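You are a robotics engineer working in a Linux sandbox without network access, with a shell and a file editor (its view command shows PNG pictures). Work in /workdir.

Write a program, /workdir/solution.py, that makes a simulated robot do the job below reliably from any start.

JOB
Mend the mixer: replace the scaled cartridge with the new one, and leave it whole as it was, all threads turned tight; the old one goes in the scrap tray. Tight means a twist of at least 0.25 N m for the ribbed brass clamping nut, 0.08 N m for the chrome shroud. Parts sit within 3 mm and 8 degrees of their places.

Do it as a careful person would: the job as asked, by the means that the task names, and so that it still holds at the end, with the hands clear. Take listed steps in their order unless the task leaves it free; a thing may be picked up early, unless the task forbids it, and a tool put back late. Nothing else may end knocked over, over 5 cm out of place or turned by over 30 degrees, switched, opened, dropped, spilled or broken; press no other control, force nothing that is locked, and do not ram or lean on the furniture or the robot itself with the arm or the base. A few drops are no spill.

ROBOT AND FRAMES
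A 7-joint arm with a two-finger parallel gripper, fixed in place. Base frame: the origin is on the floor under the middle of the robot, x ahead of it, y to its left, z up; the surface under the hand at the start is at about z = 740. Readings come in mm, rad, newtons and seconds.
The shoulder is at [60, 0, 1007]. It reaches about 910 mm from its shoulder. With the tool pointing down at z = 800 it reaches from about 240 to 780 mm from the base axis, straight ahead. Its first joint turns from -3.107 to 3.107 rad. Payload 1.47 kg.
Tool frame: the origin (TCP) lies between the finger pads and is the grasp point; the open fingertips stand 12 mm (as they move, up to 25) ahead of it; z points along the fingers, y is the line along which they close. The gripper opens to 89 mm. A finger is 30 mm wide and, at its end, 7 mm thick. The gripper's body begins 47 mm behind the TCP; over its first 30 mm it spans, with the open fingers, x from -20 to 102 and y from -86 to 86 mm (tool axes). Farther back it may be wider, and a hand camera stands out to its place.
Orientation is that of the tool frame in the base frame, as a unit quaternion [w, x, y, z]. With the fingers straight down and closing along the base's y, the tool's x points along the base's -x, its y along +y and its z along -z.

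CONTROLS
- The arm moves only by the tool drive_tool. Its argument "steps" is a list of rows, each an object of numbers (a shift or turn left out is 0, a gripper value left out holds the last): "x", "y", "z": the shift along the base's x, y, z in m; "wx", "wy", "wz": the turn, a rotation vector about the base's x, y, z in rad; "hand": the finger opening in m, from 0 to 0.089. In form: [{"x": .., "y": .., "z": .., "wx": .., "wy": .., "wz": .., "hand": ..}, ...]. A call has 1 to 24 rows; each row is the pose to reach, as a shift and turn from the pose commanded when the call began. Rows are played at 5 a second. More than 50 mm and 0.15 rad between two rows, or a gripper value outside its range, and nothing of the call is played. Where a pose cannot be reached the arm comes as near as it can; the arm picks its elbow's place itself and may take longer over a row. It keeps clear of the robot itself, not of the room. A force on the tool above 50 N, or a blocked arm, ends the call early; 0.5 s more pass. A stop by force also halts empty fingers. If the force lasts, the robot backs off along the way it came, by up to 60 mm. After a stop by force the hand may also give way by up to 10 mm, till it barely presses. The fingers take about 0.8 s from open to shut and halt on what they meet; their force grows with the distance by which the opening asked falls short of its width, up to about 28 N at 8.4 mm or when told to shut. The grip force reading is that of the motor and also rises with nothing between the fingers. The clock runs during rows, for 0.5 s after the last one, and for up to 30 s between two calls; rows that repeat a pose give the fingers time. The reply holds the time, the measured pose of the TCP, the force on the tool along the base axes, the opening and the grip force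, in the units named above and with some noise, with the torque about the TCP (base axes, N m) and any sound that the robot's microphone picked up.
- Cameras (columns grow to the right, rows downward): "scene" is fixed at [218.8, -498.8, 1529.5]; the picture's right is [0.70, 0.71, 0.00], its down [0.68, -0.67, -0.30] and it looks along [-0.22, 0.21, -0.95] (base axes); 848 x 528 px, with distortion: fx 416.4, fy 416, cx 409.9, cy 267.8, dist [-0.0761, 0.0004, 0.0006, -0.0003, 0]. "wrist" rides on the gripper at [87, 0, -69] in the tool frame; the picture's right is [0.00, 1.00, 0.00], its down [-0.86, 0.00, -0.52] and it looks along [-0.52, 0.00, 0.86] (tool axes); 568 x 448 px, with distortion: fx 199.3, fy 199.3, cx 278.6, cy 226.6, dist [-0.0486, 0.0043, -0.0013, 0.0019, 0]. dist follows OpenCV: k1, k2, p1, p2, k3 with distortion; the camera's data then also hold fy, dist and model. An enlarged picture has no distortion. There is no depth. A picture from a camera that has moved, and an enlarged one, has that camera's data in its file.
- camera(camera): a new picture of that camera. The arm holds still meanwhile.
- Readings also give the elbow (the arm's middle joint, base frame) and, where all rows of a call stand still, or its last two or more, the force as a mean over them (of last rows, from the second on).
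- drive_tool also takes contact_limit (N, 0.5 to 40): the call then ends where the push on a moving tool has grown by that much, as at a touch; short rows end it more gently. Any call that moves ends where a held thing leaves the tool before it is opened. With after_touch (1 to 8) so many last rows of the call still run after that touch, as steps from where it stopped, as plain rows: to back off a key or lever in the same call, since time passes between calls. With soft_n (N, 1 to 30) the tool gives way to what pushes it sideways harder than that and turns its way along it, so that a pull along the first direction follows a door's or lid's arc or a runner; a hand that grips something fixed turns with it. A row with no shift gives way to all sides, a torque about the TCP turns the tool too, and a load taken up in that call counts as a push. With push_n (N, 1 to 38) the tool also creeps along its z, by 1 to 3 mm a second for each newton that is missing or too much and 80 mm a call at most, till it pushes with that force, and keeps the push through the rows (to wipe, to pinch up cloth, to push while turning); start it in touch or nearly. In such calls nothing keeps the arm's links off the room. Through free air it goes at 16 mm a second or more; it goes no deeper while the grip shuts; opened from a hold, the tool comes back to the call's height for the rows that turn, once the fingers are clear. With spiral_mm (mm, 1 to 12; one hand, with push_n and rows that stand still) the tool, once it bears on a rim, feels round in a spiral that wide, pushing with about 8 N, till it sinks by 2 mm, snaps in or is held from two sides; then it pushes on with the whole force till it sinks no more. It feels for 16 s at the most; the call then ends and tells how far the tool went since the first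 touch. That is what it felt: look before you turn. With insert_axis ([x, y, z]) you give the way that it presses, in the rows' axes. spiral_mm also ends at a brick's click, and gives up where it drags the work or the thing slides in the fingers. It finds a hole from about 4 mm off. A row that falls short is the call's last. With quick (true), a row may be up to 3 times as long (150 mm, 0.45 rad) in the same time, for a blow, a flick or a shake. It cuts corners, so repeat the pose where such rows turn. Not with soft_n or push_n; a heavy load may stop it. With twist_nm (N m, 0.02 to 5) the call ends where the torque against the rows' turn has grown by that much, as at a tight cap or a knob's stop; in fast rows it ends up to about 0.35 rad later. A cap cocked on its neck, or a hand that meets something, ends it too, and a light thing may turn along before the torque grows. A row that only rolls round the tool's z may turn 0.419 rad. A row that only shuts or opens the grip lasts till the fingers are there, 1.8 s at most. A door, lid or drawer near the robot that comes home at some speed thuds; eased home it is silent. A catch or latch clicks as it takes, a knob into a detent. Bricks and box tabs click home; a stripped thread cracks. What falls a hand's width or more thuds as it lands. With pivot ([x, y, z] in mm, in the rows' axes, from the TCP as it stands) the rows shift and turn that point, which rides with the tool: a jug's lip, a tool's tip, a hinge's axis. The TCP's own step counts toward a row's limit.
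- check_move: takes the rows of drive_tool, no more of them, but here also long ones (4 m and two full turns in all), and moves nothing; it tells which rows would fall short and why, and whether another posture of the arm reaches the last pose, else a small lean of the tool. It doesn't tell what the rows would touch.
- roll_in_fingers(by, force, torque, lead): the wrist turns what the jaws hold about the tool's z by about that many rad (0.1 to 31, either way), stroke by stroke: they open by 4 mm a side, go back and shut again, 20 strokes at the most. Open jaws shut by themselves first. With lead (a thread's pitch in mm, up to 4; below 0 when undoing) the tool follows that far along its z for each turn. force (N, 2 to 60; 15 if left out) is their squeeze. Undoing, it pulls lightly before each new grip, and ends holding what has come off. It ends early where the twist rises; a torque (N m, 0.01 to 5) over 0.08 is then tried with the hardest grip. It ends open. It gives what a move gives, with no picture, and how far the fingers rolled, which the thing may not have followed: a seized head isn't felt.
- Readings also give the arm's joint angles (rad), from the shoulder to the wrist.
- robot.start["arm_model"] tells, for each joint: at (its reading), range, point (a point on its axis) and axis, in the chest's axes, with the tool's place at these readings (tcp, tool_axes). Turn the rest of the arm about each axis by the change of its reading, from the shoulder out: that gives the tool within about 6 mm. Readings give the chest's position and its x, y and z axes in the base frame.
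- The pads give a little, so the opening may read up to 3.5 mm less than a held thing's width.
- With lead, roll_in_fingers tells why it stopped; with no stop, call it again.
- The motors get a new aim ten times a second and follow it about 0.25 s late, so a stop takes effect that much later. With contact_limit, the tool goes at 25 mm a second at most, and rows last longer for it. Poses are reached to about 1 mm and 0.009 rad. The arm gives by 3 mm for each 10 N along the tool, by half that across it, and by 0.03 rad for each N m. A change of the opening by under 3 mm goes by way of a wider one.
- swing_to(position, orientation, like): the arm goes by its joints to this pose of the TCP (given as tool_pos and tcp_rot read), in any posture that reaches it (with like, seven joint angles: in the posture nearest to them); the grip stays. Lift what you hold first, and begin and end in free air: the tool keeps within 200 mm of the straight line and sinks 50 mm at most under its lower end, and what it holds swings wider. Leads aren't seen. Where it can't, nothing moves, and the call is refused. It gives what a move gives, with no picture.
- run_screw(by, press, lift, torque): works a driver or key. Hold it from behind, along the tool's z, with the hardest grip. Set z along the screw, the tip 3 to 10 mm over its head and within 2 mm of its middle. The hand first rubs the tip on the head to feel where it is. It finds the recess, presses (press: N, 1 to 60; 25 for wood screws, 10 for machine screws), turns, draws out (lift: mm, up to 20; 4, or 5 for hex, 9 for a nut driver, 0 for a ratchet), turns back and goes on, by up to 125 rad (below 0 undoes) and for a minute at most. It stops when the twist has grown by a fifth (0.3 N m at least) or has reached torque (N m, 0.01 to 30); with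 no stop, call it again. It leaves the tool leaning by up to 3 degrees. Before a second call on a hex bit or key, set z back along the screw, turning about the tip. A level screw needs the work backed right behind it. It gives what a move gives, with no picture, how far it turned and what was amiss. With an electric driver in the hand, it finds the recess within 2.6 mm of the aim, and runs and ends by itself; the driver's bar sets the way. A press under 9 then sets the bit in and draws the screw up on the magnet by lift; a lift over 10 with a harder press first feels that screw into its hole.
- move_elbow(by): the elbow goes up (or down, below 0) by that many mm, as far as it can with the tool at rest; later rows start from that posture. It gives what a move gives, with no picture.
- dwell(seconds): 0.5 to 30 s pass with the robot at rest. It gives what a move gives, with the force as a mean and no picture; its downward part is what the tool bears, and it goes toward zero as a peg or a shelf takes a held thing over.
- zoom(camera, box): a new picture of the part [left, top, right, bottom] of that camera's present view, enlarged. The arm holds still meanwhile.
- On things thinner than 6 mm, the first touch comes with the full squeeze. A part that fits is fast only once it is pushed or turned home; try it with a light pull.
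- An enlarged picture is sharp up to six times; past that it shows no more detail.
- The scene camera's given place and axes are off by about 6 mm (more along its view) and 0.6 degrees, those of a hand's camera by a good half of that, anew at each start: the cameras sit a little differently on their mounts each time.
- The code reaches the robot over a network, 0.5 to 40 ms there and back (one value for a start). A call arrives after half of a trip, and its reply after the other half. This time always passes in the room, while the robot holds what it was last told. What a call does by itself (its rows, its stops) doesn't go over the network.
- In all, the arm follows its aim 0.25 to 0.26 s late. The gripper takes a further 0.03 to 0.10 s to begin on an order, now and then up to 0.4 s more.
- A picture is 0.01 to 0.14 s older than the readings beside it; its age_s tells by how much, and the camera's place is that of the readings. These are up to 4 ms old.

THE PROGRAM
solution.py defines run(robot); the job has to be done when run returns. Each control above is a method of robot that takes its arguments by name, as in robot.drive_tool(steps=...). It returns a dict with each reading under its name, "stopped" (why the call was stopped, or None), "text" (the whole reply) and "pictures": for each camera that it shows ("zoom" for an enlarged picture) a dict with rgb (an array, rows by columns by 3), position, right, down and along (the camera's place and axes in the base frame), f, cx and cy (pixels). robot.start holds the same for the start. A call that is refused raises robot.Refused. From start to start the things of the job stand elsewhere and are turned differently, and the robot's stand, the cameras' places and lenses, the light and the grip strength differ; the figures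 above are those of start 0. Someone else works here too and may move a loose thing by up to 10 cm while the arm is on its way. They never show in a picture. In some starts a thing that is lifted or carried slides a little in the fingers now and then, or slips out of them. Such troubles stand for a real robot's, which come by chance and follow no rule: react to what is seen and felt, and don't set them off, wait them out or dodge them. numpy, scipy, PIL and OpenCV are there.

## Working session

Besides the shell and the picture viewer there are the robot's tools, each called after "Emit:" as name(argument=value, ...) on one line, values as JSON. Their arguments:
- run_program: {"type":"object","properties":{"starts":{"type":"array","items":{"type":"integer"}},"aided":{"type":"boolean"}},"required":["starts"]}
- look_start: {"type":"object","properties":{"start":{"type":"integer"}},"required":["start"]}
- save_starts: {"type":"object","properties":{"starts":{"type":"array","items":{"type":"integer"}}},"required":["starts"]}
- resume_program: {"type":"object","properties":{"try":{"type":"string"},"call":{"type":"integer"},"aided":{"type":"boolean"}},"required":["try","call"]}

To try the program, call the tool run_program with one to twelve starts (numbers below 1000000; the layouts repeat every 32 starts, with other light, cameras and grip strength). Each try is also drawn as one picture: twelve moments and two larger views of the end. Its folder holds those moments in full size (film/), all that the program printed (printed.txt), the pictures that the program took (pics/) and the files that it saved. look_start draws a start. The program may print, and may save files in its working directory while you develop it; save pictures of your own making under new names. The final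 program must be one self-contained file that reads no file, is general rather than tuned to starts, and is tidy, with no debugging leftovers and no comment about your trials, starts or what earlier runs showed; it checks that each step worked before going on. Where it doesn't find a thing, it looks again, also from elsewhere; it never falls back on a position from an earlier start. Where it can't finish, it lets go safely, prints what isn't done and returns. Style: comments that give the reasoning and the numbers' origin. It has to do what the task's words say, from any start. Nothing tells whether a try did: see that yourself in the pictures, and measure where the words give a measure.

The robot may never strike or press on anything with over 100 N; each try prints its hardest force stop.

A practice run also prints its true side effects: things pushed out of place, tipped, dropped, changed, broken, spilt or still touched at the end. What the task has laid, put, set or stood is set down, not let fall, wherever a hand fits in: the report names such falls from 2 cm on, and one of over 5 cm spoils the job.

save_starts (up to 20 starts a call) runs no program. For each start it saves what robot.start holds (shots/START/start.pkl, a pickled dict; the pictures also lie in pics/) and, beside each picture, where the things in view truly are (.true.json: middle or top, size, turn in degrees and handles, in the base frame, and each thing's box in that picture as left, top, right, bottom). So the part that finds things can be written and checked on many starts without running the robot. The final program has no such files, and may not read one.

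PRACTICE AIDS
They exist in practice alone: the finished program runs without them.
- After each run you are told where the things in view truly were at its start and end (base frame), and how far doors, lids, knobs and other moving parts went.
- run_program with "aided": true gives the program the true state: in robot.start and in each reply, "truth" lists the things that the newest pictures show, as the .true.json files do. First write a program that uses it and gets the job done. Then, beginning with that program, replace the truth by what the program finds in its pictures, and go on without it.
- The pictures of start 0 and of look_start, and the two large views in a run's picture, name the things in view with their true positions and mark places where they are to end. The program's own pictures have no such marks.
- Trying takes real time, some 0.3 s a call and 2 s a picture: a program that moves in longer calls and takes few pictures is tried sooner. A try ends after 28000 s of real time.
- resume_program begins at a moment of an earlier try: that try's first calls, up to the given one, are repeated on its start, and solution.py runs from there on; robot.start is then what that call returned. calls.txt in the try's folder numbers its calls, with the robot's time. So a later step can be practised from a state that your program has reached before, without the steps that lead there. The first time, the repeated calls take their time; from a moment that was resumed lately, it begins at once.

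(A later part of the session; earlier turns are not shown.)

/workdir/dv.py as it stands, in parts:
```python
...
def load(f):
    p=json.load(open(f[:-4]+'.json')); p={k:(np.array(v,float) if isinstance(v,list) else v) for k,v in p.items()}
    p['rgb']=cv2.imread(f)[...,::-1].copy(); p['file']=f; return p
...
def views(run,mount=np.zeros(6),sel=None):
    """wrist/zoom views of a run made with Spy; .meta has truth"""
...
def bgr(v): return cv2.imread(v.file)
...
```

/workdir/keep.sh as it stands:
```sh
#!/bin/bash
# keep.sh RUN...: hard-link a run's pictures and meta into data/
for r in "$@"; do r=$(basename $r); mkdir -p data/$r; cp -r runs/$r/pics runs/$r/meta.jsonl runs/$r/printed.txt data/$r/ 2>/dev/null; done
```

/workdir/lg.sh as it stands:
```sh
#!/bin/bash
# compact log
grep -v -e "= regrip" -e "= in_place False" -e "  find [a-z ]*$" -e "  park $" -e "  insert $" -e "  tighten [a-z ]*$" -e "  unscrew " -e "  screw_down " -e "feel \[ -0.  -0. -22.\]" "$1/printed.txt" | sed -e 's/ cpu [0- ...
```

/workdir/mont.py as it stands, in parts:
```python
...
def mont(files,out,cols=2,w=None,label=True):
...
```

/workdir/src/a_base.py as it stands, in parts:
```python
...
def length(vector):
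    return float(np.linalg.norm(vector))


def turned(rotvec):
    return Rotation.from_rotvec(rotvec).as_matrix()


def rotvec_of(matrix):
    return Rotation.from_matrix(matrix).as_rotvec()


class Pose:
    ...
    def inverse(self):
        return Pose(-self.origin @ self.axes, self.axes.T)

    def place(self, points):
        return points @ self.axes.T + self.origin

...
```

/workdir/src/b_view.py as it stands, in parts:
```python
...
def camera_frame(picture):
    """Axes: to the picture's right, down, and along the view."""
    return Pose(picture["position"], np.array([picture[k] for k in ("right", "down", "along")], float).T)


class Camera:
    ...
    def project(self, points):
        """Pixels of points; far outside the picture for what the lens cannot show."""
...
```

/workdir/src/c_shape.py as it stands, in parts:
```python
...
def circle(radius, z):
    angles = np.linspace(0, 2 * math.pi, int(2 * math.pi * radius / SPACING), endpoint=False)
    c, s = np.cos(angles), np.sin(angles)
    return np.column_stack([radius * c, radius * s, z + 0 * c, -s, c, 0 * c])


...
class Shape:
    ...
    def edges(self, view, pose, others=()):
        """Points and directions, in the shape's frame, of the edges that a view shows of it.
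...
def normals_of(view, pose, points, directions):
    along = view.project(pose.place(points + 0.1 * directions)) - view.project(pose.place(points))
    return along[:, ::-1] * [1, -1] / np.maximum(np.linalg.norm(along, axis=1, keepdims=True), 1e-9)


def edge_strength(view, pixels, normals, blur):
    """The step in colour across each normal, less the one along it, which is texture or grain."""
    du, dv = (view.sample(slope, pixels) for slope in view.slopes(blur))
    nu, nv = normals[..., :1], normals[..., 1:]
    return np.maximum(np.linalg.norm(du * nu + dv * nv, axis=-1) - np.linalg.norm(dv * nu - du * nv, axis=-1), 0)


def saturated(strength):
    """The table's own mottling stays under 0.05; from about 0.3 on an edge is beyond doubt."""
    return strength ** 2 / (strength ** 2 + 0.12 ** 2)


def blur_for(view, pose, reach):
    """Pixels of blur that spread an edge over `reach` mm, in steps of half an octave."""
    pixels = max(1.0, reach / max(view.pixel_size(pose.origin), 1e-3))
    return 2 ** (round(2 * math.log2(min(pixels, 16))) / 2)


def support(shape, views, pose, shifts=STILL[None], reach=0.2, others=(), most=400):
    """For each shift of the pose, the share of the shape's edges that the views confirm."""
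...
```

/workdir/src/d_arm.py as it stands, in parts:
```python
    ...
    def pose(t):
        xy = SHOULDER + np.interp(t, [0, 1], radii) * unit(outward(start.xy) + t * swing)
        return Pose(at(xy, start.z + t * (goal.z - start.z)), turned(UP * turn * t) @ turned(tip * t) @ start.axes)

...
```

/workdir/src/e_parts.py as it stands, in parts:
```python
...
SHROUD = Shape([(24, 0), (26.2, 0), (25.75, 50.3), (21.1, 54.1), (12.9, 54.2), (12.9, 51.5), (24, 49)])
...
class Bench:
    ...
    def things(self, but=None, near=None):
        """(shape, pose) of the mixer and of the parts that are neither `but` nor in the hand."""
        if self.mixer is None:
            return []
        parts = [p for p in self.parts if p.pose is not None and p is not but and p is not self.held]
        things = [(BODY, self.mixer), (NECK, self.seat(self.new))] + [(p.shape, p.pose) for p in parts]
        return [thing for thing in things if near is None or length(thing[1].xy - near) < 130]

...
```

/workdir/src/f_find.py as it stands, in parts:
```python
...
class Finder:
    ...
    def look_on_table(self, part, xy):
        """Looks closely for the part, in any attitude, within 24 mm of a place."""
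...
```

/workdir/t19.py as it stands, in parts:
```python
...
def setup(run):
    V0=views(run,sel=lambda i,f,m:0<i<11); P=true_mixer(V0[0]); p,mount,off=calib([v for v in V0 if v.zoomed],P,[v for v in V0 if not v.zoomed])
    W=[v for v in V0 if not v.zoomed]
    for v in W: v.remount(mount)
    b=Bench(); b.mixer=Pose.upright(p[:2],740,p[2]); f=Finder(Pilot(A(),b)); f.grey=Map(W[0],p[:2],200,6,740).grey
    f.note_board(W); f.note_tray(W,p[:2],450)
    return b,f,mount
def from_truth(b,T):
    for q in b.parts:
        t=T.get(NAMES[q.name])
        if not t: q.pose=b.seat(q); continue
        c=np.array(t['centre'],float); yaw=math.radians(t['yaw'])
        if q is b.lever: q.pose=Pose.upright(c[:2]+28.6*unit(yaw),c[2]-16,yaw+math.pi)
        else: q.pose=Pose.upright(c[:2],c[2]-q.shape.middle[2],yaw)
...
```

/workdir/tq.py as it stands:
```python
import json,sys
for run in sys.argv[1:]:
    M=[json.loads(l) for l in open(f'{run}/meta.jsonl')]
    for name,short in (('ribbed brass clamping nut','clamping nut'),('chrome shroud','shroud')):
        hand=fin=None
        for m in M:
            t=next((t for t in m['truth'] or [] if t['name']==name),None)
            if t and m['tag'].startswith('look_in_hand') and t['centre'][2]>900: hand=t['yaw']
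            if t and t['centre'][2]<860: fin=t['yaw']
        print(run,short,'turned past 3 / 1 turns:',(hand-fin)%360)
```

```bash
cd /workdir && ./keep.sh runs/025_* && python3 tq.py data/025_* && for r in runs/025_*; do echo == $r; ./lg.sh $r 175 | grep -v -e " turn " -e "= pick" -e "set_down" -e "take_off" -e "put_on" -e "in_place True" -e "tighten True"; done | cut -c1-165 | head -230
```

```text
data/025_start10 clamping nut turned past 3 / 1 turns: 16.0
data/025_start10 shroud turned past 3 / 1 turns: 181.0
data/025_start23 clamping nut turned past 3 / 1 turns: 13.0
data/025_start23 shroud turned past 3 / 1 turns: 182.0
data/025_start4 clamping nut turned past 3 / 1 turns: 28.0
data/025_start4 shroud turned past 3 / 1 turns: 181.0
data/025_start7 clamping nut turned past 3 / 1 turns: 13.0
data/025_start7 shroud turned past 3 / 1 turns: 182.0
== runs/025_start10
 0.0 #0 survey 
 27.9 #16 = candidates [array([520., 116.])]
 27.9 #16 = survey mixer [614.9 250.2] 90.0 mount [0.3 -2.8 -1.8] tray [761.9 190.2] new [520.1 116.4] board [880.3 568.8] err [-0.1 0.2] 0.0
 48.9 #21 = look_in_hand 0.50 grip [-0.4 0.2 25.2] [615.4 250.4 912.8] yaw 90.1 tilt 0.0 | err [0.4 0. 0.8] ttilt 3 dyaw 0.1
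 72.3 #31 feel SHORT [0.1 -0.2 -57.1] went [1. 3.6 -55.7] | clock: 72.3 / tool_pos: [615.8, 254.0, 862.2] / tcp_rot: [-0.004, 0.428, 0.904, 0.0] / ft_force: [-1.0, -
 109.9 #51 = look_in_hand 0.73 grip [0.3 0.3 38.3] [615.1 251.4 915.] yaw 10.2 tilt 0.2 | err [0. 0.4 0.1] ttilt 0
 144.9 #65 = look_in_hand 0.82 grip [0.3 0.2 24.8] [614.2 250.1 912.1] yaw 90.0 tilt 0.0 | err [0.2 0.1 0.6] ttilt 0
 215.2 #96 feel [0. 0. 79.9] -> True went [-0.1 0. 0.1] F [1.2 -2.5 0.4]
clamping nut: something holds the hand down
 215.2 #96 free_hand 
 218.6 #98 feel [0. 0. 79.8] -> True went [0. 0. 0.] F [0.6 -1.5 -0.7]
 219.5 #99 feel [-0. -0. -96.2] -> True went [0. 0. 0.] F [1.2 -0.4 0.8]
 232.1 #105 = note clamping nut 0.75 [614.9 249.8 833.8] yaw 90.0 tilt 0.0 | err [-0.1 -0.2 0.3] ttilt 0
 265.9 #122 = look_in_hand 0.77 grip [-0.4 0.2 27.1] [615.3 250.3 914.6] yaw 9.2 tilt 0.3 | err [0.2 0.2 0.2] ttilt 1
 298.7 #138 = look_in_hand 0.79 grip [0.4 0.2 25.1] [614.3 250.1 910.3] yaw 90.0 tilt 0.0 | err [0.3 0.1 0.] ttilt 0
 315.1 #144 scrap scaled cartridge True
 336.2 #154 = find_tray [762.9 194.2] true [761.0, 193.0, 744.0]
 336.2 #155 = look_in_hand 0.59 grip [0.2 0.3 59.7] [695.2 172.3 899.8] yaw 81.8 tilt 0.1 | err [0.4 -0.2 0.3] ttilt 0 dyaw 0.8
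 348.9 #160 scrap scaled cartridge False
 363.1 #166 = note scaled cartridge 0.65 [764.5 195.2 744.2] yaw 76.4 tilt 0.8 | err [0.2 0. -0.3] ttilt 0 dyaw -2.6
 386.5 #172 = note new cartridge 0.75 [521.9 118. 740.] yaw -133.7 tilt 0.0 | err [-0.1 -0.1 -0.5] ttilt 0 dyaw 1.3
 410.5 #180 = look_in_hand 0.64 grip [0.2 0.3 58.3] [614.7 249.1 914.4] yaw 179.8 tilt 0.5 | err [0.2 0.4 1.9] ttilt 0 dyaw 0.8
 427.3 #190 feel [-0. -0. -19.6] -> True went [0.4 0.2 -13.2] F [0.7 -0.2 0.3]
 428.5 #191 rest {'push_n': 15} went [0.7 0. 0.2] F [-4.4 -1.3 10.1] | clock: 428.5
 428.5 #191 = insert [615.6 250.2 822.6] yaw 179.8 tilt 0.3 | err [0.2 0.2 2.1] ttilt 0 dyaw 0.8
 443.7 #199 = note new cartridge 0.72 [615.3 249.9 820.4] yaw 176.1 tilt 0.0 | err [-0.2 0. -0.1] ttilt 0 dyaw -2.9
 457.9 #204 = note slip washer 0.96 [364.4 230.9 740.] yaw 102.9 tilt 0.0 | err [0.4 -0.1 0.7] ttilt 0
 478.7 #214 = look_in_hand 0.69 grip [-0.3 0.3 26.5] [613.8 249.3 914.] yaw 90.3 tilt 0.1 | err [0.8 0.3 -0.3] ttilt 0
 484.8 #218 feel SHORT [-0.2 0.4 -33.1] went [-1.3 2.1 -35.8] | clock: 484.8 / tool_pos: [613.6, 252.2, 900.8] / tcp_rot: [-0.003, 0.74, 0.672, -0.001] / ft_force: [
 492.6 #223 feel [-0. -0. -15.6] -> True went [0.4 0.6 -11.7] F [0.3 0.1 1.6]
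 492.6 #223 = insert [615.8 249.2 853.9] yaw 90.3 tilt 0.1 | err [0.8 0.2 -0.4] ttilt 0
 501.0 #229 = note slip washer 0.84 [615.4 249.2 853.6] yaw 90.0 tilt 0.0 | err [0.4 0.2 0.3] ttilt 0
 510.7 #234 = note clamping nut 0.84 [424.7 148.8 740.] yaw -22.1 tilt 0.0 | err [-0.3 -0.2 0.5] ttilt 0
 534.9 #241 = look_in_hand 0.74 grip [0.6 0.3 30.7] [613.9 249.7 911.] yaw 90.1 tilt 0.4 | err [-0. -0.3 0.5] ttilt 0
 548.6 #249 feel [-0. -0. -15.3] -> True went [-0.6 -0.1 -6.4] F [0.4 0.6 0.3]
 548.6 #249 = insert [614.9 250.6 834.9] yaw 90.1 tilt 0.4 | err [0.1 0.6 0.4] ttilt 0
    Tz: 0.16 0.19 0.31 0.21 0.22 0.32 0.55 0.39
 630.9 #288 = note clamping nut 0.80 [614.9 250.2 830.] yaw 90.0 tilt 0.0 | err [-0.1 0.2 0.5] ttilt 0
 640.0 #293 = note stop ring 0.85 [503.9 370.9 740.] yaw -104.6 tilt 0.0 | err [-0.1 -0.1 0.5] ttilt 0
 667.6 #303 = look_in_hand 0.82 grip [0.3 0.2 25.2] [615.7 249.6 911.2] yaw 90.1 tilt 0.2 | err [-0.3 -0.5 0.7] ttilt 0
 681.3 #312 feel [-0. -0. -9.7] -> True went [0.1 0.4 -5.2] F [0. -0.1 1.3]
 681.3 #312 = insert [615. 250.5 863.5] yaw 90.1 tilt 0.1 | err [-0. -0.5 1.] ttilt 0
 689.8 #318 = note stop ring 0.78 [615.2 250.7 862.9] yaw 90.0 tilt 0.0 | err [0.2 -0.3 0.4] ttilt 0
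 699.9 #322 = note shroud 0.73 [624.6 90.2 740.] yaw 146.3 tilt 0.0 | err [-0.4 0.2 0.1] ttilt 0
 722.4 #331 = look_in_hand 0.65 grip [-0.3 0.3 40.1] [614.3 251.2 909.4] yaw 90.0 tilt 0.3 | err [0.3 0.1 0.5] ttilt 0
 734.5 #339 feel [-0. -0. -8.] -> True went [0.9 1.7 -3.5] F [-0.3 -0.7 0.9]
 751.6 #340 rest {'push_n': 10, 'spiral_mm': 3} went [-1.8 -2.4 -40.9] F [-0.3 -0.3 5.7] stopped in row 3: it sank and bears again, or is held from two sides; the co
 751.6 #340 = insert [614.1 249.6 822.1] yaw 90.4 tilt 1.2 | err [-1.2 -0.9 -0.8] ttilt 0
    Tz: 0.19 0.13 0.12 0.14 0.35 0.63
 797.6 #362 = note shroud 0.68 [614.9 250.2 820.6] yaw 90.0 tilt 0.0 | err [-0.1 0.2 0.7] ttilt 0
 806.6 #367 = note lever 0.69 [466.1 252.2 740.] yaw 122.4 tilt 0.0 | err [0.8 -0.6 0.] ttilt 0 dyaw 0.4
 843.6 #380 = look_in_hand 0.56 grip [-0.7 0.2 28.] [616.7 248.7 907.9] yaw 90.4 tilt 0.2 | err [0.5 -0.8 -1.] ttilt 0 dyaw -0.6
 858.1 #390 feel [-0. -0. -16.3] -> True went [0.1 -0.1 -11.9] F [0.5 -1.1 -0.8]
 859.2 #391 rest {'push_n': 15} went [0. -0.1 -0.9] F [-3.3 -5.1 10.4] | clock: 859.2
 859.2 #391 = insert [615.8 249.4 874.5] yaw 89.7 tilt 0.1 | err [-0. -0.9 -1.5] ttilt 0 dyaw -0.3
 868.5 #397 = note lever 0.65 [615.3 250.1 874.9] yaw 87.8 tilt 1.4 | err [0.4 -0.8 0.6] ttilt 3 dyaw -1.2
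The mixer is mended.
 874.7 #398 end
== runs/025_start23
 0.0 #0 survey 
 28.4 #16 = candidates [array([746., -278.])]
 28.4 #16 = survey mixer [682.3 -187.7] 45.0 mount [1.8 0.6 2.2] tray [499.3 -253.7] new [745.9 -277.6] board [1092.8 -54.7] err [0.3 0.3] 0.0
 55.2 #22 = look_in_hand 0.54 grip [0.1 0.3 25.8] [682.9 -187.7 911.1] yaw 45.1 tilt 0.0 | err [-0.9 -0.5 0.1] ttilt 3 dyaw 0.1
 114.6 #50 = look_in_hand 0.74 grip [0.6 -0.1 38.4] [683.4 -187.7 912.9] yaw -37.0 tilt 0.3 | err [0.5 0.4 0.] ttilt 0
 143.7 #64 = look_in_hand 0.66 grip [-0.2 0.2 25.1] [682.7 -188.3 911.6] yaw 45.0 tilt 0.0 | err [0.7 -0.3 0.1] ttilt 0
 230.9 #104 = look_in_hand 0.82 grip [-0.2 0.3 26.9] [683.3 -188.4 914.3] yaw -35.5 tilt 0.4 | err [0.2 0.6 -0.2] ttilt 1
 261.8 #118 = look_in_hand 0.73 grip [-0.3 0.2 26.] [682.8 -187.8 910.6] yaw 45.0 tilt 0.0 | err [-0.2 -0.8 -0.7] ttilt 0
 278.3 #124 scrap scaled cartridge True
 299.2 #134 = find_tray [497.3 -255.7] true [498.0, -255.0, 744.0]
 299.2 #135 = look_in_hand 0.58 grip [0.5 0.1 60.1] [439.3 -218.3 899.8] yaw 46.9 tilt 0.1 | err [-0.7 0.8 0.3] ttilt 0 dyaw -1.1
 312.8 #140 scrap scaled cartridge False
 326.7 #146 = note scaled cartridge 0.66 [498.7 -255.6 744.5] yaw 47.3 tilt 0.5 | err [0.5 0.3 -0.] ttilt 0 dyaw -0.7
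 351.7 #154 = note new cartridge 0.75 [746.2 -278.4 740.] yaw 178.5 tilt 0.0 | err [-0.3 -0.4 -0.5] ttilt 0 dyaw 1.5
 379.9 #160 = look_in_hand 0.73 grip [-8.9 0. 64.7] [739.8 -262.7 825.3] yaw 178.4 tilt 1.4 | err [-1.1 2.2 -2.2] ttilt 0 dyaw 1.4
 405.5 #171 = note new cartridge 0.75 [490.4 -394.8 740.] yaw 110.3 tilt 0.0 | err [-0.1 0.6 -0.5] ttilt 0 dyaw -1.7
 433.3 #179 = look_in_hand 0.59 grip [0.4 0.1 59.4] [682.4 -188.2 911.1] yaw 136.4 tilt 0.2 | err [0.4 -0.1 1.6] ttilt 0 dyaw 0.4
 451.4 #190 feel [-0. -0. -21.4] -> True went [-0.1 1. -15.4] F [0.2 -0.8 0.5]
 452.5 #191 rest {'push_n': 15} went [0.8 0. -0.3] F [-3.8 0.6 9.7] | clock: 452.5
 452.5 #191 = insert [682.9 -187. 821.7] yaw 134.8 tilt 0.3 | err [-0.3 0.1 1.2] ttilt 0 dyaw -0.2
 466.8 #199 = note new cartridge 0.73 [682.7 -187.1 820.3] yaw 135.3 tilt 0.0 | err [-0.4 -0. -0.2] ttilt 0 dyaw 0.3
 477.8 #203 = note slip washer 0.95 [561.8 74.8 740.] yaw 84.8 tilt 0.0 | err [-0.2 -0.2 0.7] ttilt 0
 497.1 #211 = look_in_hand 0.74 grip [0.1 0.2 25.1] [682.2 -188. 911.4] yaw 44.9 tilt 0.3 | err [-0.8 0. 0.1] ttilt 0
 504.6 #214 feel [-0. -0. -18.7] -> True went [1. -0.6 -14.9] F [0.5 -0.7 0.3]
 504.6 #214 = insert [682.6 -187.7 853.8] yaw 44.9 tilt 0.3 | err [0.6 -0.7 -0.5] ttilt 0
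 513.5 #220 = note slip washer 0.83 [682.4 -187.6 853.9] yaw 45.0 tilt 0.0 | err [0.4 -0.6 0.6] ttilt 0
 522.1 #224 = note clamping nut 0.84 [491.6 2.1 740.] yaw -78.5 tilt 0.0 | err [-0.4 0.1 0.5] ttilt 0
 548.6 #232 = look_in_hand 0.79 grip [-0.1 0.2 31.9] [681.8 -188.5 913.3] yaw 44.9 tilt 0.2 | err [-0.2 0.5 -0.2] ttilt 0
 563.0 #241 feel [-0. -0. -15.7] -> True went [-0.1 0.1 0.] F [0.8 -0.2 0.4]
 566.9 #242 rest {'push_n': 10, 'spiral_mm': 3} went [0.1 0. -7.3] F [-2.4 1.2 5.5] stopped in row 3: it sank and bears again, or is held from two sides; the comman 
 566.9 #242 = insert [682.3 -187.4 834.4] yaw 44.9 tilt 0.6 | err [0.4 0.6 -0.1] ttilt 0
    Tz: 0.18 0.22 0.23 0.23 0.45 0.42
 645.7 #275 = note clamping nut 0.77 [682.1 -187.6 830.5] yaw 45.0 tilt 0.0 | err [0.1 0.4 1.1] ttilt 0
 654.5 #279 = note stop ring 0.87 [647.7 44.6 740.] yaw 66.1 tilt 0.0 | err [-0.3 -0.4 0.5] ttilt 0
 674.2 #287 = look_in_hand 0.80 grip [0.4 0.2 24.3] [682.2 -187. 910.9] yaw 45.2 tilt 0.0 | err [0.2 0. 0.4] ttilt 0
 685.7 #294 feel [-0. -0. -10.] -> True went [0.5 -0.3 -5.6] F [0.5 1.1 0.2]
 685.7 #294 = insert [682.5 -188.1 863.4] yaw 45.2 tilt 0.0 | err [-0.5 -0.1 0.9] ttilt 0
 694.6 #300 = note stop ring 0.79 [682.2 -187.8 862.4] yaw 45.0 tilt 0.0 | err [-0.8 0.2 -0.1] ttilt 0
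 705.9 #305 = note shroud 0.75 [463.1 -110.3 740.] yaw -93.5 tilt 0.0 | err [0.1 -0.3 0.1] ttilt 0
 732.9 #314 = look_in_hand 0.70 grip [-0.3 0.2 40.1] [681.7 -187.4 911.8] yaw 45.1 tilt 0.1 | err [-0.3 0.6 0.9] ttilt 0
 749.5 #323 feel [-0. -0. -41.6] -> True went [0.4 0.1 -34.8] F [-0.2 -0.3 0.]
 749.5 #323 = insert [682.6 -187.5 823.3] yaw 45.1 tilt 0.2 | err [0.5 0.5 0.4] ttilt 0
    Tz: 0.14 0.14 0.14 0.12 0.34 0.20 0.49
 795.5 #345 = note shroud 0.69 [682.1 -187.6 820.5] yaw 45.0 tilt 0.0 | err [0.1 0.4 0.6] ttilt 0
 804.5 #350 = note lever 0.71 [577. -81.8 740.] yaw 80.4 tilt 0.0 | err [0.8 -0.6 0.] ttilt 0 dyaw 0.4
 834.4 #357 = look_in_hand 0.58 grip [-0.5 0.2 27.7] [682. -188. 910.4] yaw 45.3 tilt 0.0 | err [0.1 -0.7 -0.6] ttilt 0 dyaw 0.3
 848.2 #366 feel [-0. -0. -16.7] -> True went [0.4 0.1 -12.5] F [-0.1 0. -0.3]
 849.3 #367 rest {'push_n': 15} went [0.2 -0.2 -0.1] F [-4.9 0.7 8.9] | clock: 849.3
 849.3 #367 = insert [683.2 -187.4 875.1] yaw 45.3 tilt 0.4 | err [0.2 -0. -0.9] ttilt 0 dyaw 0.3
 858.4 #373 = note lever 0.64 [683.3 -187.3 876.] yaw 44.4 tilt 0.6 | err [0.7 -0.5 1.3] ttilt 3 dyaw -0.6
The mixer is mended.
 863.5 #374 end
== runs/025_start4
 0.0 #0 survey 
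 26.1 #15 = candidates [array([378., -587.])]
 26.1 #15 = survey mixer [328.8 -540.8] 45.1 mount [-2.1 0.6 -3.9] tray [97.8 -660.8] new [378.3 -586.9] board [654.7 -472.4] err [-0.2 0.2] 0.1
 49.0 #20 = look_in_hand 0.57 grip [0.6 0.1 24.9] [328.4 -540.9 912.5] yaw 45.1 tilt 0.0 | err [-0.4 -0.6 1.5] ttilt 3 dyaw 0.1
 111.1 #50 = look_in_hand 0.72 grip [1.1 0.4 38.6] [329.4 -541.3 913.5] yaw -36.8 tilt 1.7 | err [0.1 0. 0.6] ttilt 1
 137.8 #62 = look_in_hand 0.81 grip [-0.4 0.4 24.3] [329. -541.7 911.6] yaw 45.2 tilt 0.0 | err [-0. -0.7 1.1] ttilt 0
 219.9 #99 = look_in_hand 0.76 grip [0.3 0.1 27.1] [328.9 -540.6 914.7] yaw -37.0 tilt 0.2 | err [-0.1 0.4 1.2] ttilt 0
 250.6 #113 = look_in_hand 0.82 grip [0.2 0.2 24.4] [328.8 -540.6 912.2] yaw 45.1 tilt 0.0 | err [-0.2 -0.6 0.9] ttilt 0
 267.3 #119 scrap scaled cartridge True
 288.8 #129 = find_tray [98.8 -659.8] true [99.0, -659.0, 744.0]
 288.8 #130 = look_in_hand 0.62 grip [0.5 0.1 58.] [92.6 -591.4 902.] yaw 22.3 tilt 0.4 | err [0.2 0.3 2.5] ttilt 1 dyaw 0.3
 301.7 #135 scrap scaled cartridge False
 315.6 #141 = note scaled cartridge 0.73 [99.1 -660.4 745.] yaw 19.9 tilt 0.3 | err [-0.4 -0. 0.5] ttilt 0 dyaw -2.1
 342.5 #149 = note new cartridge 0.77 [377.9 -585.9 740.] yaw 122.7 tilt 0.0 | err [0.1 0.4 -0.5] ttilt 0 dyaw -1.3
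 385.7 #160 = look_in_hand 0.72 grip [-3.1 0.3 60.] [328.9 -539.7 913.7] yaw 138.1 tilt 0.7 | err [-0.5 -0.1 0.2] ttilt 0 dyaw 2.1
 401.3 #169 feel [-0. -0. -21.8] -> True went [0.4 -0.4 -16.6] F [-0.3 0.1 0.9]
 402.4 #170 rest {'push_n': 15} went [-0.2 -0.4 -0.2] F [0.4 2.9 10.2] | clock: 402.4
 402.4 #170 = insert [328.9 -541.3 821.] yaw 135.1 tilt 0.1 | err [-0.2 -0.2 0.5] ttilt 0 dyaw 2.1
 416.7 #178 = note new cartridge 0.71 [328.6 -541.3 821.2] yaw 133.9 tilt 0.0 | err [-0.5 0.8 0.7] ttilt 0 dyaw 0.9
 428.1 #182 = note slip washer 0.96 [321. -277.2 741.] yaw 61.2 tilt 0.5 | err [0. -0.1 1.7] ttilt 0
 446.1 #189 = look_in_hand 0.64 grip [0.4 0.3 25.6] [328.5 -542.2 910.] yaw 45.1 tilt 0.5 | err [-0.5 -0.2 1.7] ttilt 1
 456.7 #195 feel [-0. -0. -19.9] -> True went [0.3 -0.3 -14.6] F [0.6 0.2 0.7]
 456.7 #195 = insert [329. -540.9 855.3] yaw 45.0 tilt 0.2 | err [-1. -0.9 1.] ttilt 0
 465.3 #201 = note slip washer 0.85 [329.6 -540. 854.3] yaw 45.1 tilt 0.0 | err [-0.4 0. 1.] ttilt 0
 473.3 #205 = note clamping nut 0.81 [164.8 -378.1 740.] yaw -87.8 tilt 0.0 | err [-0.2 0.9 0.5] ttilt 0
 497.8 #214 = look_in_hand 0.78 grip [-0.4 0.1 30.6] [329.4 -542. 910.1] yaw 45.0 tilt 0.3 | err [0.4 -0.1 0.6] ttilt 0
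 510.0 #221 feel [-0. -0. -12.9] -> True went [0.3 -0.5 -3.6] F [0.5 -0.4 -2.2]
 510.0 #221 = insert [329.1 -540.8 835.3] yaw 45.0 tilt 0.2 | err [0.1 0.1 0.8] ttilt 0
    Tz: 0.15 0.31 0.34 0.37 0.47
 587.6 #256 = note clamping nut 0.82 [328.8 -540.8 830.5] yaw 45.1 tilt 0.0 | err [-0.2 0.2 1.] ttilt 0
 597.3 #261 = note stop ring 0.83 [433.6 -363.7 740.] yaw 64.8 tilt 0.0 | err [-0.4 0.3 0.5] ttilt 0
 618.8 #268 = look_in_hand 0.84 grip [-0.4 0.2 25.5] [329.4 -540.3 912.4] yaw 45.6 tilt 0.1 | err [-0.6 -0.3 0.9] ttilt 0
 634.6 #279 feel [-0. -0. -10.] -> True went [0. 0. -5.3] F [1.1 -0.5 0.4]
 634.6 #279 = insert [328.3 -541.2 863.7] yaw 45.1 tilt 0.3 | err [-0.7 -0.2 1.2] ttilt 0
 643.5 #285 = note stop ring 0.75 [328.6 -541. 863.7] yaw 45.1 tilt 0.0 | err [-0.4 0. 1.2] ttilt 0
 654.4 #290 = note shroud 0.53 [166.3 -518.9 740.] yaw -92.5 tilt 0.0 | err [0.3 1.1 0.1] ttilt 0
 682.7 #299 = look_in_hand 0.68 grip [0.2 0.3 38.9] [329.7 -541.1 910.7] yaw 45.2 tilt 0.1 | err [-0.3 0.8 0.8] ttilt 0
 696.2 #307 feel [-0. -0. -41.3] -> True went [-0.4 -0.4 -14.3] F [-0.3 0.1 -1.3]
 714.5 #308 rest {'push_n': 10, 'spiral_mm': 3} went [0.2 0.9 -20.6] F [-0.5 -0.1 6.2] | clock: 714.5
 714.5 #308 = insert [328.9 -540.7 822.9] yaw 43.9 tilt 0.7 | err [-0.3 0.5 0.] ttilt 0
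    Tz: 0.15 0.15 0.10 0.24 0.24
 762.8 #331 = note shroud 0.63 [328.7 -540.9 820.9] yaw 45.1 tilt 0.0 | err [-0.3 0.1 1.] ttilt 0
 772.4 #336 = note lever 0.41 [265.6 -405.7 761.8] yaw -152.3 tilt 90.0 | err [9. -1. 1.2] ttilt 0 dyaw -175.3
 797.0 #342 = candidates [array([211., -447.]), array([166., -614.]), array([403., -473.])]
 832.9 #346 = note lever 0.68 [213.3 -443.6 740.] yaw 23.3 tilt 0.0 | err [0.6 -0.3 0.] ttilt 0 dyaw 0.3
 858.6 #354 = look_in_hand 0.68 grip [0.3 0.5 26.6] [326.7 -542.6 909.5] yaw 45.3 tilt 0.2 | err [-0.2 0.7 -0.4] ttilt 0 dyaw 0.3
 867.2 #360 feel [-0. -0. -8.] -> True went [1.3 -0.1 -5.6] F [-0.4 0.8 -1.4]
 870.2 #361 rest {'push_n': 10, 'spiral_mm': 3} went [-0.8 0.5 -13.7] F [-0.7 1.3 4.1] stopped in row 3: it sank and bears again, or is held from two sides; the comm
 871.4 #362 rest {'push_n': 15} went [-0.1 -0.1 -0.1] F [-2.3 4.6 10.1] | clock: 871.4
 871.4 #362 = insert [329.3 -540.2 875.6] yaw 44.6 tilt 0.6 | err [-0.4 1.1 -0.4] ttilt 1 dyaw -0.4
 880.8 #368 = note lever 0.67 [328.4 -540.6 874.6] yaw 45.0 tilt 0.9 | err [-1.2 -0.2 -0.9] ttilt 3 dyaw 1.0
The mixer is mended.
 886.7 #369 end
== runs/025_start7
 0.0 #0 survey 
 27.9 #16 = candidates [array([724., 276.])]
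 27.9 #16 = survey mixer [615.1 250.] 90.1 mount [-2.8 -1. 0.4] tray [579.1 67.] new [724.3 275.9] board [958. 592.6] err [0.1 -0.] 0.1
 53.5 #21 = look_in_hand 0.49 grip [-0.5 0.3 25.4] [615. 249.6 911.8] yaw 90.4 tilt 0.1 | err [-0.2 -0.7 0.7] ttilt 3 dyaw 0.4
 115.7 #51 = look_in_hand 0.72 grip [1.1 0.1 39.3] [614.3 251.2 913.1] yaw 8.1 tilt 0.2 | err [-0.6 0.2 0.2] ttilt 0
 143.3 #64 = look_in_hand 0.67 grip [0.4 0.3 25.6] [615.9 250. 910.7] yaw 90.1 tilt 0.0 | err [-0.1 -0. 0.2] ttilt 0
 235.5 #107 = look_in_hand 0.77 grip [-0.1 0.2 27.4] [615.8 249.5 914.8] yaw 8.8 tilt 0.1 | err [0.8 0.5 0.4] ttilt 0
 265.2 #120 = look_in_hand 0.76 grip [0.4 0.2 25.] [616. 250.4 911.2] yaw 90.1 tilt 0.0 | err [0. 0.4 0.9] ttilt 0
 281.4 #126 scrap scaled cartridge True
 301.4 #135 = find_tray [577.1 68.] true [578.0, 68.0, 744.0]
 301.4 #136 = look_in_hand 0.57 grip [-0.1 0.5 59.3] [508.9 57.7 900.1] yaw 88.0 tilt 0.5 | err [-0. -0.5 0.6] ttilt 0 dyaw 0.0
 314.8 #141 scrap scaled cartridge False
 328.7 #147 = note scaled cartridge 0.68 [575.8 69.2 744.7] yaw 88.3 tilt 0.4 | err [-0.2 0.5 0.3] ttilt 0 dyaw -0.7
 350.9 #153 = note new cartridge 0.75 [724.4 275.4 740.] yaw -77.5 tilt 0.0 | err [-0.3 -0. -0.5] ttilt 0 dyaw 0.5
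 382.2 #160 = look_in_hand 0.64 grip [-3.2 -0.1 61.6] [616. 251.1 911.6] yaw 179.2 tilt 0.3 | err [0.4 0.2 0.1] ttilt 0 dyaw 0.2
 394.8 #166 feel [-0. -0. -22.2] -> True went [-0.2 -1. -17.7] F [-0.8 0.6 0.4]
 395.9 #167 rest {'push_n': 15} went [0.2 0.2 -0.2] F [-3.7 -0.7 10.4] | clock: 395.9
 395.9 #167 = insert [615.7 250. 820.3] yaw -179.7 tilt 0.4 | err [0.2 -0.3 -0.2] ttilt 0 dyaw 0.3
 410.9 #175 = note new cartridge 0.71 [615.2 249.4 821.1] yaw 177.0 tilt 0.0 | err [-0.3 -0.5 0.6] ttilt 0 dyaw -3.0
 422.5 #179 = note slip washer 0.90 [385.2 388.7 740.] yaw 116.1 tilt 0.0 | err [0.2 -0.3 0.7] ttilt 0
 442.6 #187 = look_in_hand 0.72 grip [0.5 0.2 24.7] [613.2 248. 912.3] yaw 90.2 tilt 0.5 | err [0.2 0. 1.] ttilt 1
 456.8 #196 feel [-0. -0. -18.9] -> True went [0.3 -1. -14.3] F [-0.1 -0.4 0.]
 456.8 #196 = insert [615.2 249.2 854.6] yaw 90.2 tilt 0.3 | err [0.2 -0.8 0.3] ttilt 0
 465.4 #202 = note slip washer 0.86 [614.8 249.8 853.9] yaw 90.1 tilt 0.0 | err [-0.2 -0.2 0.6] ttilt 0
 475.0 #207 = note clamping nut 0.86 [366.7 209.5 740.] yaw -27.7 tilt 0.0 | err [-0.3 -0.5 0.5] ttilt 0
 498.7 #216 = look_in_hand 0.75 grip [0.4 0.2 31.6] [614.8 248.4 910.1] yaw 89.9 tilt 0.1 | err [-0.2 0.4 -0.3] ttilt 0
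 514.4 #226 feel [-0. -0. -13.] -> True went [1. 0.2 -4.3] F [0.1 -0.8 0.5]
 514.4 #226 = insert [615.3 250.1 834.7] yaw 89.9 tilt 0.1 | err [0.3 0.1 0.3] ttilt 0
    Tz: 0.17 0.19 0.22 0.23 0.38 0.36 0.53
 592.2 #260 = note clamping nut 0.77 [614.9 249.7 830.6] yaw 90.1 tilt 0.0 | err [-0.1 -0.3 1.2] ttilt 0
 600.3 #264 = note stop ring 0.84 [465.4 149.5 740.] yaw 85.9 tilt 0.0 | err [-0.6 -0.5 0.5] ttilt 0
 620.6 #273 = look_in_hand 0.83 grip [-0.1 0.2 25.6] [615.6 250.7 911.5] yaw 90.3 tilt 0.1 | err [-0.4 -0.3 -0.] ttilt 0
 634.4 #282 feel [-0. -0. -9.4] -> True went [-0.3 0.3 -4.9] F [-0.2 0.5 1.6]
 634.4 #282 = insert [615. 250.4 863.5] yaw 90.3 tilt 0.0 | err [0. 0.4 1.] ttilt 0
 643.1 #288 = note stop ring 0.77 [614.8 250.1 862.7] yaw 90.1 tilt 0.0 | err [-0.2 0.1 0.2] ttilt 0
 652.6 #292 = note shroud 0.67 [484.8 390.4 740.] yaw -15.3 tilt 0.0 | err [-0.2 0.4 0.1] ttilt 0
 677.9 #301 = look_in_hand 0.62 grip [0.7 0.3 40.4] [617.1 248. 910.3] yaw 90.1 tilt 0.2 | err [0.1 -0. 0.4] ttilt 0
 694.7 #310 feel [-0. -0. -41.9] -> True went [0.3 0.6 -35.9] F [1.2 -0.1 0.6]
 694.7 #310 = insert [615.3 249.6 822.5] yaw 90.1 tilt 0.3 | err [0.2 -0.5 -0.4] ttilt 0
    Tz: 0.12 0.13 0.12 0.21 0.42
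 739.8 #332 = note shroud 0.69 [615. 250.1 820.6] yaw 90.1 tilt 0.0 | err [0. 0.1 0.7] ttilt 0
 749.6 #337 = note lever 0.66 [466.1 250.9 740.] yaw 122.0 tilt 0.0 | err [0.9 0.2 0.] ttilt 0 dyaw -0.0
 774.3 #345 = look_in_hand 0.56 grip [-0.2 0.5 27.] [613.2 250.7 910.5] yaw 90.4 tilt 0.1 | err [-0. -0.7 -0.5] ttilt 0 dyaw -0.6
 785.5 #353 feel [-0. -0. -8.] -> True went [0.2 0.1 -5.4] F [-0.1 -0.1 0.3]
 788.6 #354 rest {'push_n': 10, 'spiral_mm': 3} went [-0.4 -0.4 -12.5] F [-1.7 -1.5 4.] stopped in row 3: it sank and bears again, or is held from two sides; the com
 789.8 #355 rest {'push_n': 15} went [0.1 0. -0.1] F [-4.6 -2.8 9.3] | clock: 789.8
 789.8 #355 = insert [614.9 250.3 875.6] yaw 90.4 tilt 0.6 | err [-0.4 -0.2 -0.3] ttilt 1 dyaw 0.4
 800.7 #361 = note lever 0.63 [614.7 249.3 874.3] yaw 87.9 tilt 0.3 | err [0.8 -1.2 -0.5] ttilt 3 dyaw -2.1
The mixer is mended.
 807.3 #362 end
```

View /workdir/runs/025_start4/film.png

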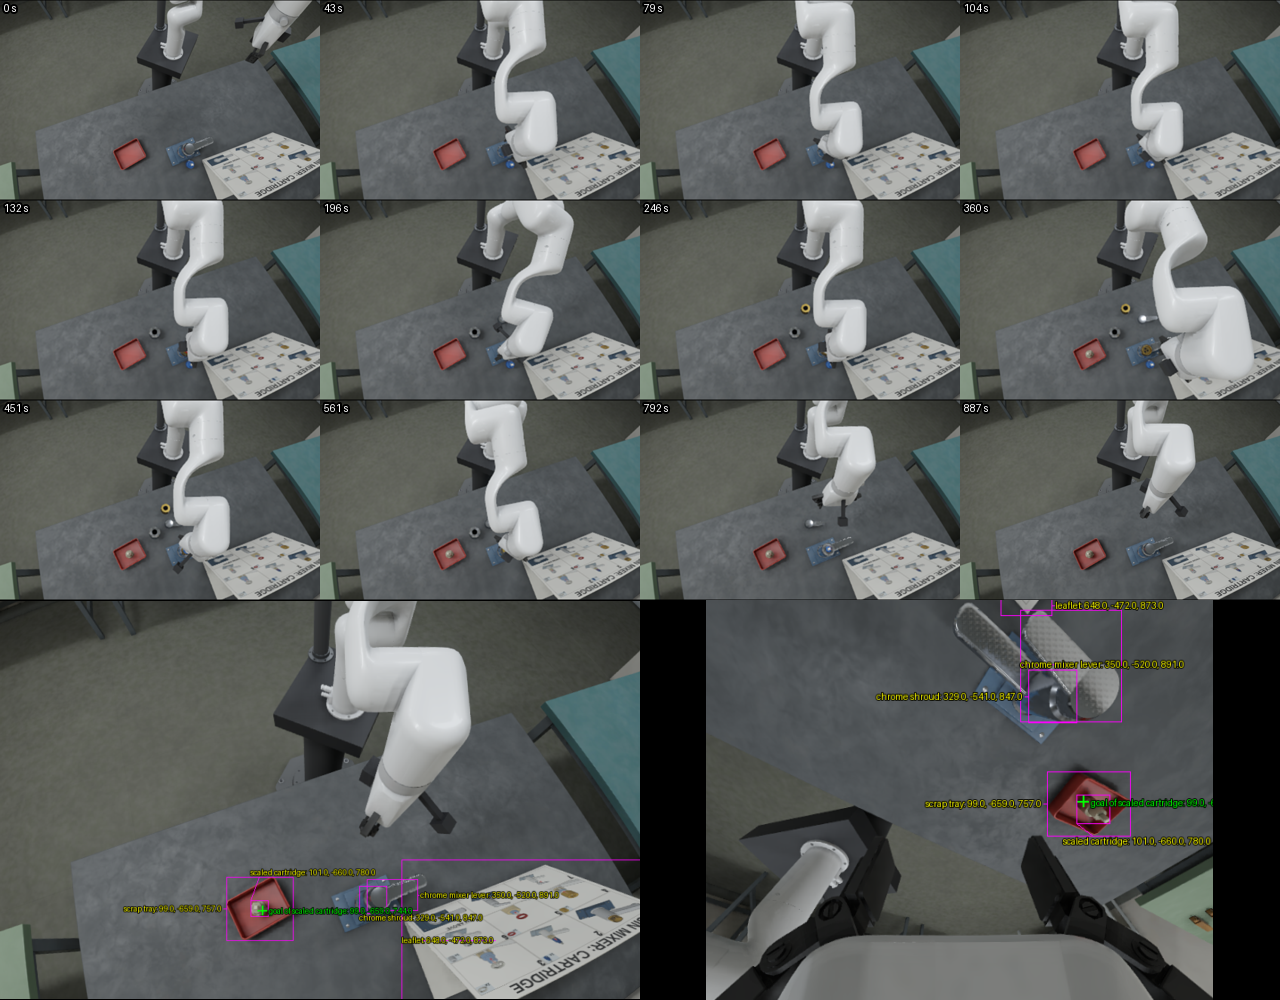

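```bash
cd /workdir && sed -n '/take_off clamping nut True/,/take_off slip washer/p' runs/025_start10/printed.txt | cut -c1-150; cat > t36.py <<'EOF'
from t19 import *
b,f,mount=setup('025_start4'); V=views('025_start4',mount,sel=lambda i,fn,m:m['n'] in(288,289,290,334,335,336) and 'zoom' in fn)
print([v.meta['n'] for v in V])
mont([bgr(v) for v in V],'v/a.png',4,w=440)
EOF
python3 t36.py
```

```text
 164.8 #72   take_off clamping nut True
 173.3 #76     = pick op 47.5 tool [615.  250.1 860.9] tilt 0 roll -2.07 cpu 0.5
 173.3 #76     unscrew clamping nut
 174.6 #77       turn 0.53 went 0.50 Tz 0.00 F [-2.1 -1.  -0.9] 
 183.2 #81       = regrip op 48.1 F [-0.2 -0.   0.2] cpu 0.0
 186.7 #82       turn 4.86 went 4.55 Tz -0.02 F [-0.7  1.1 -2.7] 
 195.3 #86       = regrip op 46.9 F [ 0.4 -0.3  0.2] cpu 0.0
 198.8 #87       turn 4.88 went 4.56 Tz -0.02 F [ 0.6 -2.6 -2.8] 
 208.3 #92       = regrip op 47.7 F [ 0.1 -0.2  0.1] cpu 0.0
 211.8 #93       turn 4.88 went 4.57 Tz 0.00 F [ 4.  -1.1 -0.3] 
 215.2 #96     feel [ 0.   0.  79.9] -> True went [-0.1  0.   0.1] F [ 1.2 -2.5  0.4]
clamping nut: something holds the hand down
 215.2 #96   free_hand 
 218.6 #98     feel [ 0.   0.  79.8] -> True went [0. 0. 0.] F [ 0.6 -1.5 -0.7]
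 219.5 #99     feel [ -0.   -0.  -96.2] -> True went [0. 0. 0.] F [ 1.2 -0.4  0.8]
 224.4 #101  take_off clamping nut False
 224.4 #101    find clamping nut
 232.1 #105      = note clamping nut 0.75 [614.9 249.8 833.8] yaw 90.0 tilt 0.0 | err [-0.1 -0.2  0.3] ttilt 0 cpu 0.0
 242.1 #109    = pick op 47.2 tool [615.  250.1 864.8] tilt 0 roll 0.13 cpu 0.5
 242.1 #109    unscrew clamping nut
 244.4 #110      turn 2.73 went 2.53 Tz -0.04 F [ 3.4  2.1 -1.4] 
 256.1 #117      = regrip op 47.9 F [ 0.6 -0.8 -0.2] cpu 0.0
 259.7 #118      turn 4.87 went 4.55 Tz 0.00 F [-0.1 -0.3 -0.5] 
 265.9 #122    = look_in_hand 0.77 grip [-0.4  0.2 27.1] [615.3 250.3 914.6] yaw 9.2 tilt 0.3 | err [0.2 0.2 0.2] ttilt 1 cpu 0.8
 265.9 #122    park 
 279.2 #126        feel [ -0.  -0. -22.] -> True went [  0.1   0.7 -10.1] F [ 0.4  0.6 -0.1]
 282.3 #128      = set_down [424.6 150.3 767.1] tilt 0 cpu 0.1
 282.3 #128  take_off slip washer True
[288, 290, 334, 336]
```

View /workdir/v/a.png

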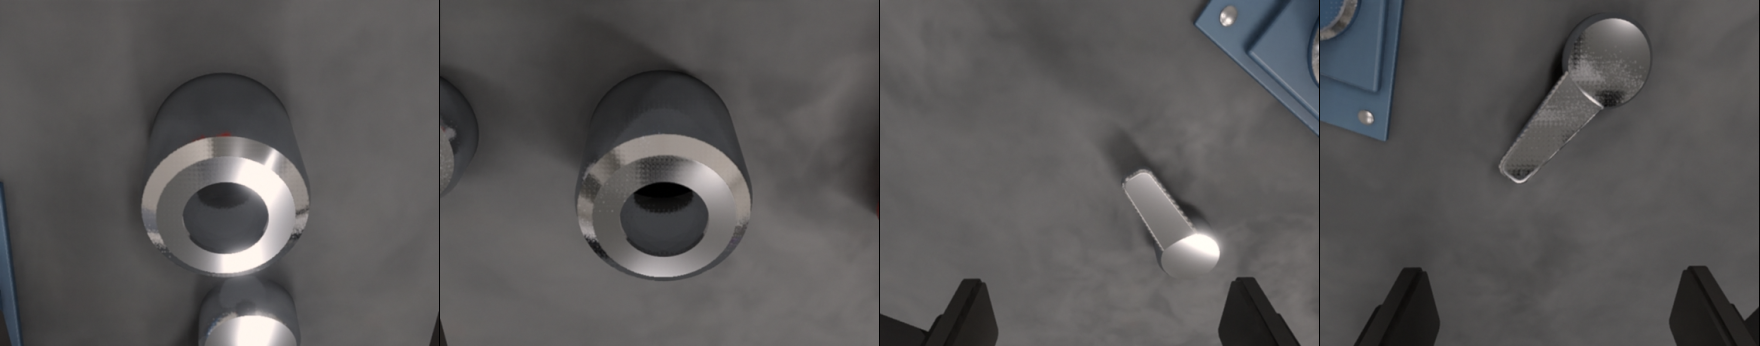

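```bash
cd /workdir && cat > t36.py <<'EOF'
from t19 import *
b,f,mount=setup('025_start4'); V=views('025_start4',mount,sel=lambda i,fn,m:m['n'] in(288,290) and 'zoom' in fn)
from_truth(b,V[-1].truth); print([v.meta['truth'] and [(t['name'],t['centre']) for t in v.meta['truth'] if 'shroud' in t['name']] for v in V])
f.close_views=lambda *a:V; f.note=lambda part,s,pose:print(s,pose.origin,math.degrees(pose.tilt)) or setattr(part,'pose',pose)
f.look_on_table(b.shroud,b.shroud.pose.xy)
oth=b.things(but=b.shroud,near=b.shroud.pose.xy)
print([support(SHROUD,[v],b.shroud.pose,others=oth) for v in V])
ims=[]
for v in V:
    im=cv2.resize(bgr(v),None,fx=1.5,fy=1.5); p,d=SHROUD.edges(v,b.shroud.pose,oth); n=normals_of(v,b.shroud.pose,p,d); px=v.project(b.shroud.pose.place(p))
    s=saturated(edge_strength(v,px[None],n,blur_for(v,b.shroud.pose,0.2)))[0]
    for u,k in zip(px,s): cv2.circle(im,(int(u[0]*1.5),int(u[1]*1.5)),2,(0,int(255*k),int(255*(1-k))),-1)
    ims.append(im)
mont(ims,'v/a.png',2)
EOF
python3 t36.py
```

```text
[[('chrome shroud', [166.0, -520.0, 767.0])], [('chrome shroud', [166.0, -520.0, 767.0])]]
0.5242956858402517 [ 166.26 -518.93  740.  ] 8.537736462515939e-07
[array([0.76]), array([0.4])]
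```

View /workdir/v/a.png

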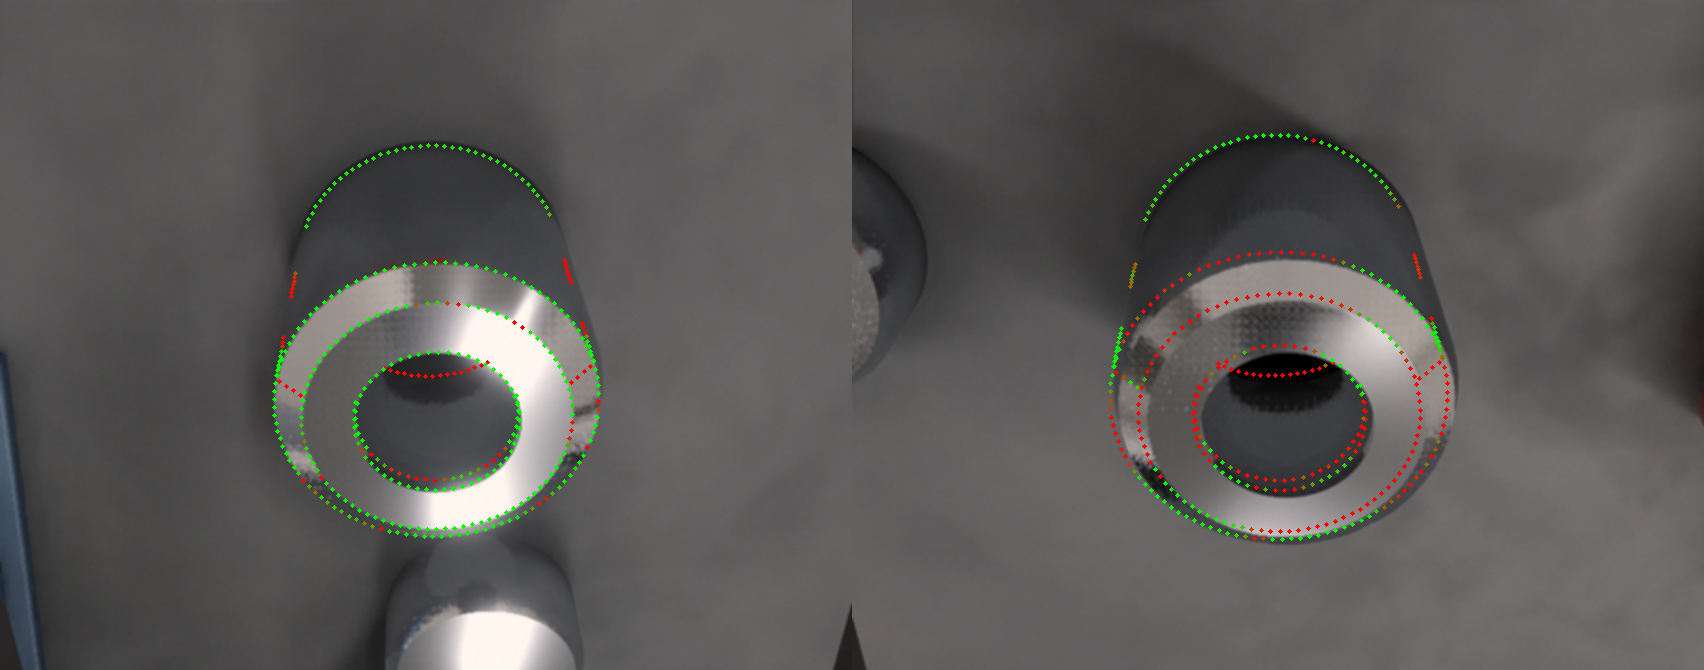

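```bash
cd /workdir && cat > t24.py <<'EOF'
from t19 import *
for run in sys.argv[1:]:
    V=views(run); C=[camera_frame(load(v.file)) for v in V]
    keep=range(len(V))
    E0=V[1].tool.inverse()@C[1]
    def res(p): return np.array([rotvec_of((turned(p[:3])@V[i].tool.axes@E0.axes@turned(p[3:]))@C[i].axes.T) for i in keep]).ravel()
    r=optimize.least_squares(lambda p:np.r_[res(p),p[2]*0.1],np.zeros(6),loss='soft_l1',f_scale=0.001); R=np.degrees(res(r.x).reshape(-1,3))
    def res2(p): return np.array([V[i].tool.place(p[3:])+p[:3]-C[i].origin for i in keep]).ravel()
    r=optimize.least_squares(lambda p:np.r_[res2(p),p[2]*0.1],np.r_[0,0,0,E0.origin],loss='soft_l1',f_scale=0.2); S=res2(r.x).reshape(-1,3)
    print(run,R.std(0),S.std(0))
    for v,a,s in zip(V,R,S):
        if length(a)>0.16 or length(s)>0.55 or v.meta['n'] in(288,290): print('  ',v.meta['n'],v.meta['tag'],a,s,load(v.file).get('age_s'))
EOF
python3 t24.py 025_start4 025_start10 025_start7; python3 - <<'EOF'
import json
for l in open('/workdir/data/025_start4/meta.jsonl'):
    m=json.loads(l)
    if m['n'] in (3,4,288,290): print(m['n'],m['call'],m['pos'],m['rot'])
EOF
```

```text
025_start4 [0.04 0.03 0.04] [0.14 0.2  0.16]
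   288 find shroud [ 0.02 -0.05  0.06] [ 0.12 -0.21  0.08] 0.054
   290 find shroud [-0.05  0.01  0.  ] [-0.03 -0.01 -0.1 ] 0.026
025_start10 [0.05 0.04 0.04] [0.17 0.19 0.13]
   288 find clamping nut [ 0.03 -0.02  0.01] [-0.2  -0.22 -0.31] 0.044
025_start7 [0.05 0.05 0.03] [0.16 0.18 0.15]
   3 survey  [ 0.13 -0.04 -0.05] [ 0.16 -0.54  0.28] 0.021
   4 survey  [ 0.13 -0.04 -0.05] [ 0.26 -0.54  0.28] 0.023
   288 find stop ring [-0.01 -0.04 -0.01] [-0.08  0.1   0.09] 0.017
   290 find shroud [-0.04  0.01 -0.03] [-0.06  0.42 -0.11] 0.035
3 zoom [289.5, -461.9, 1041.1] [0.0, 0.849, -0.529, 0.0]
288 zoom [166.9, -522.3, 859.7] [0.002, -0.425, 0.905, 0.001]
290 zoom [166.5, -519.1, 860.3] [0.004, 0.972, -0.235, 0.001]
```

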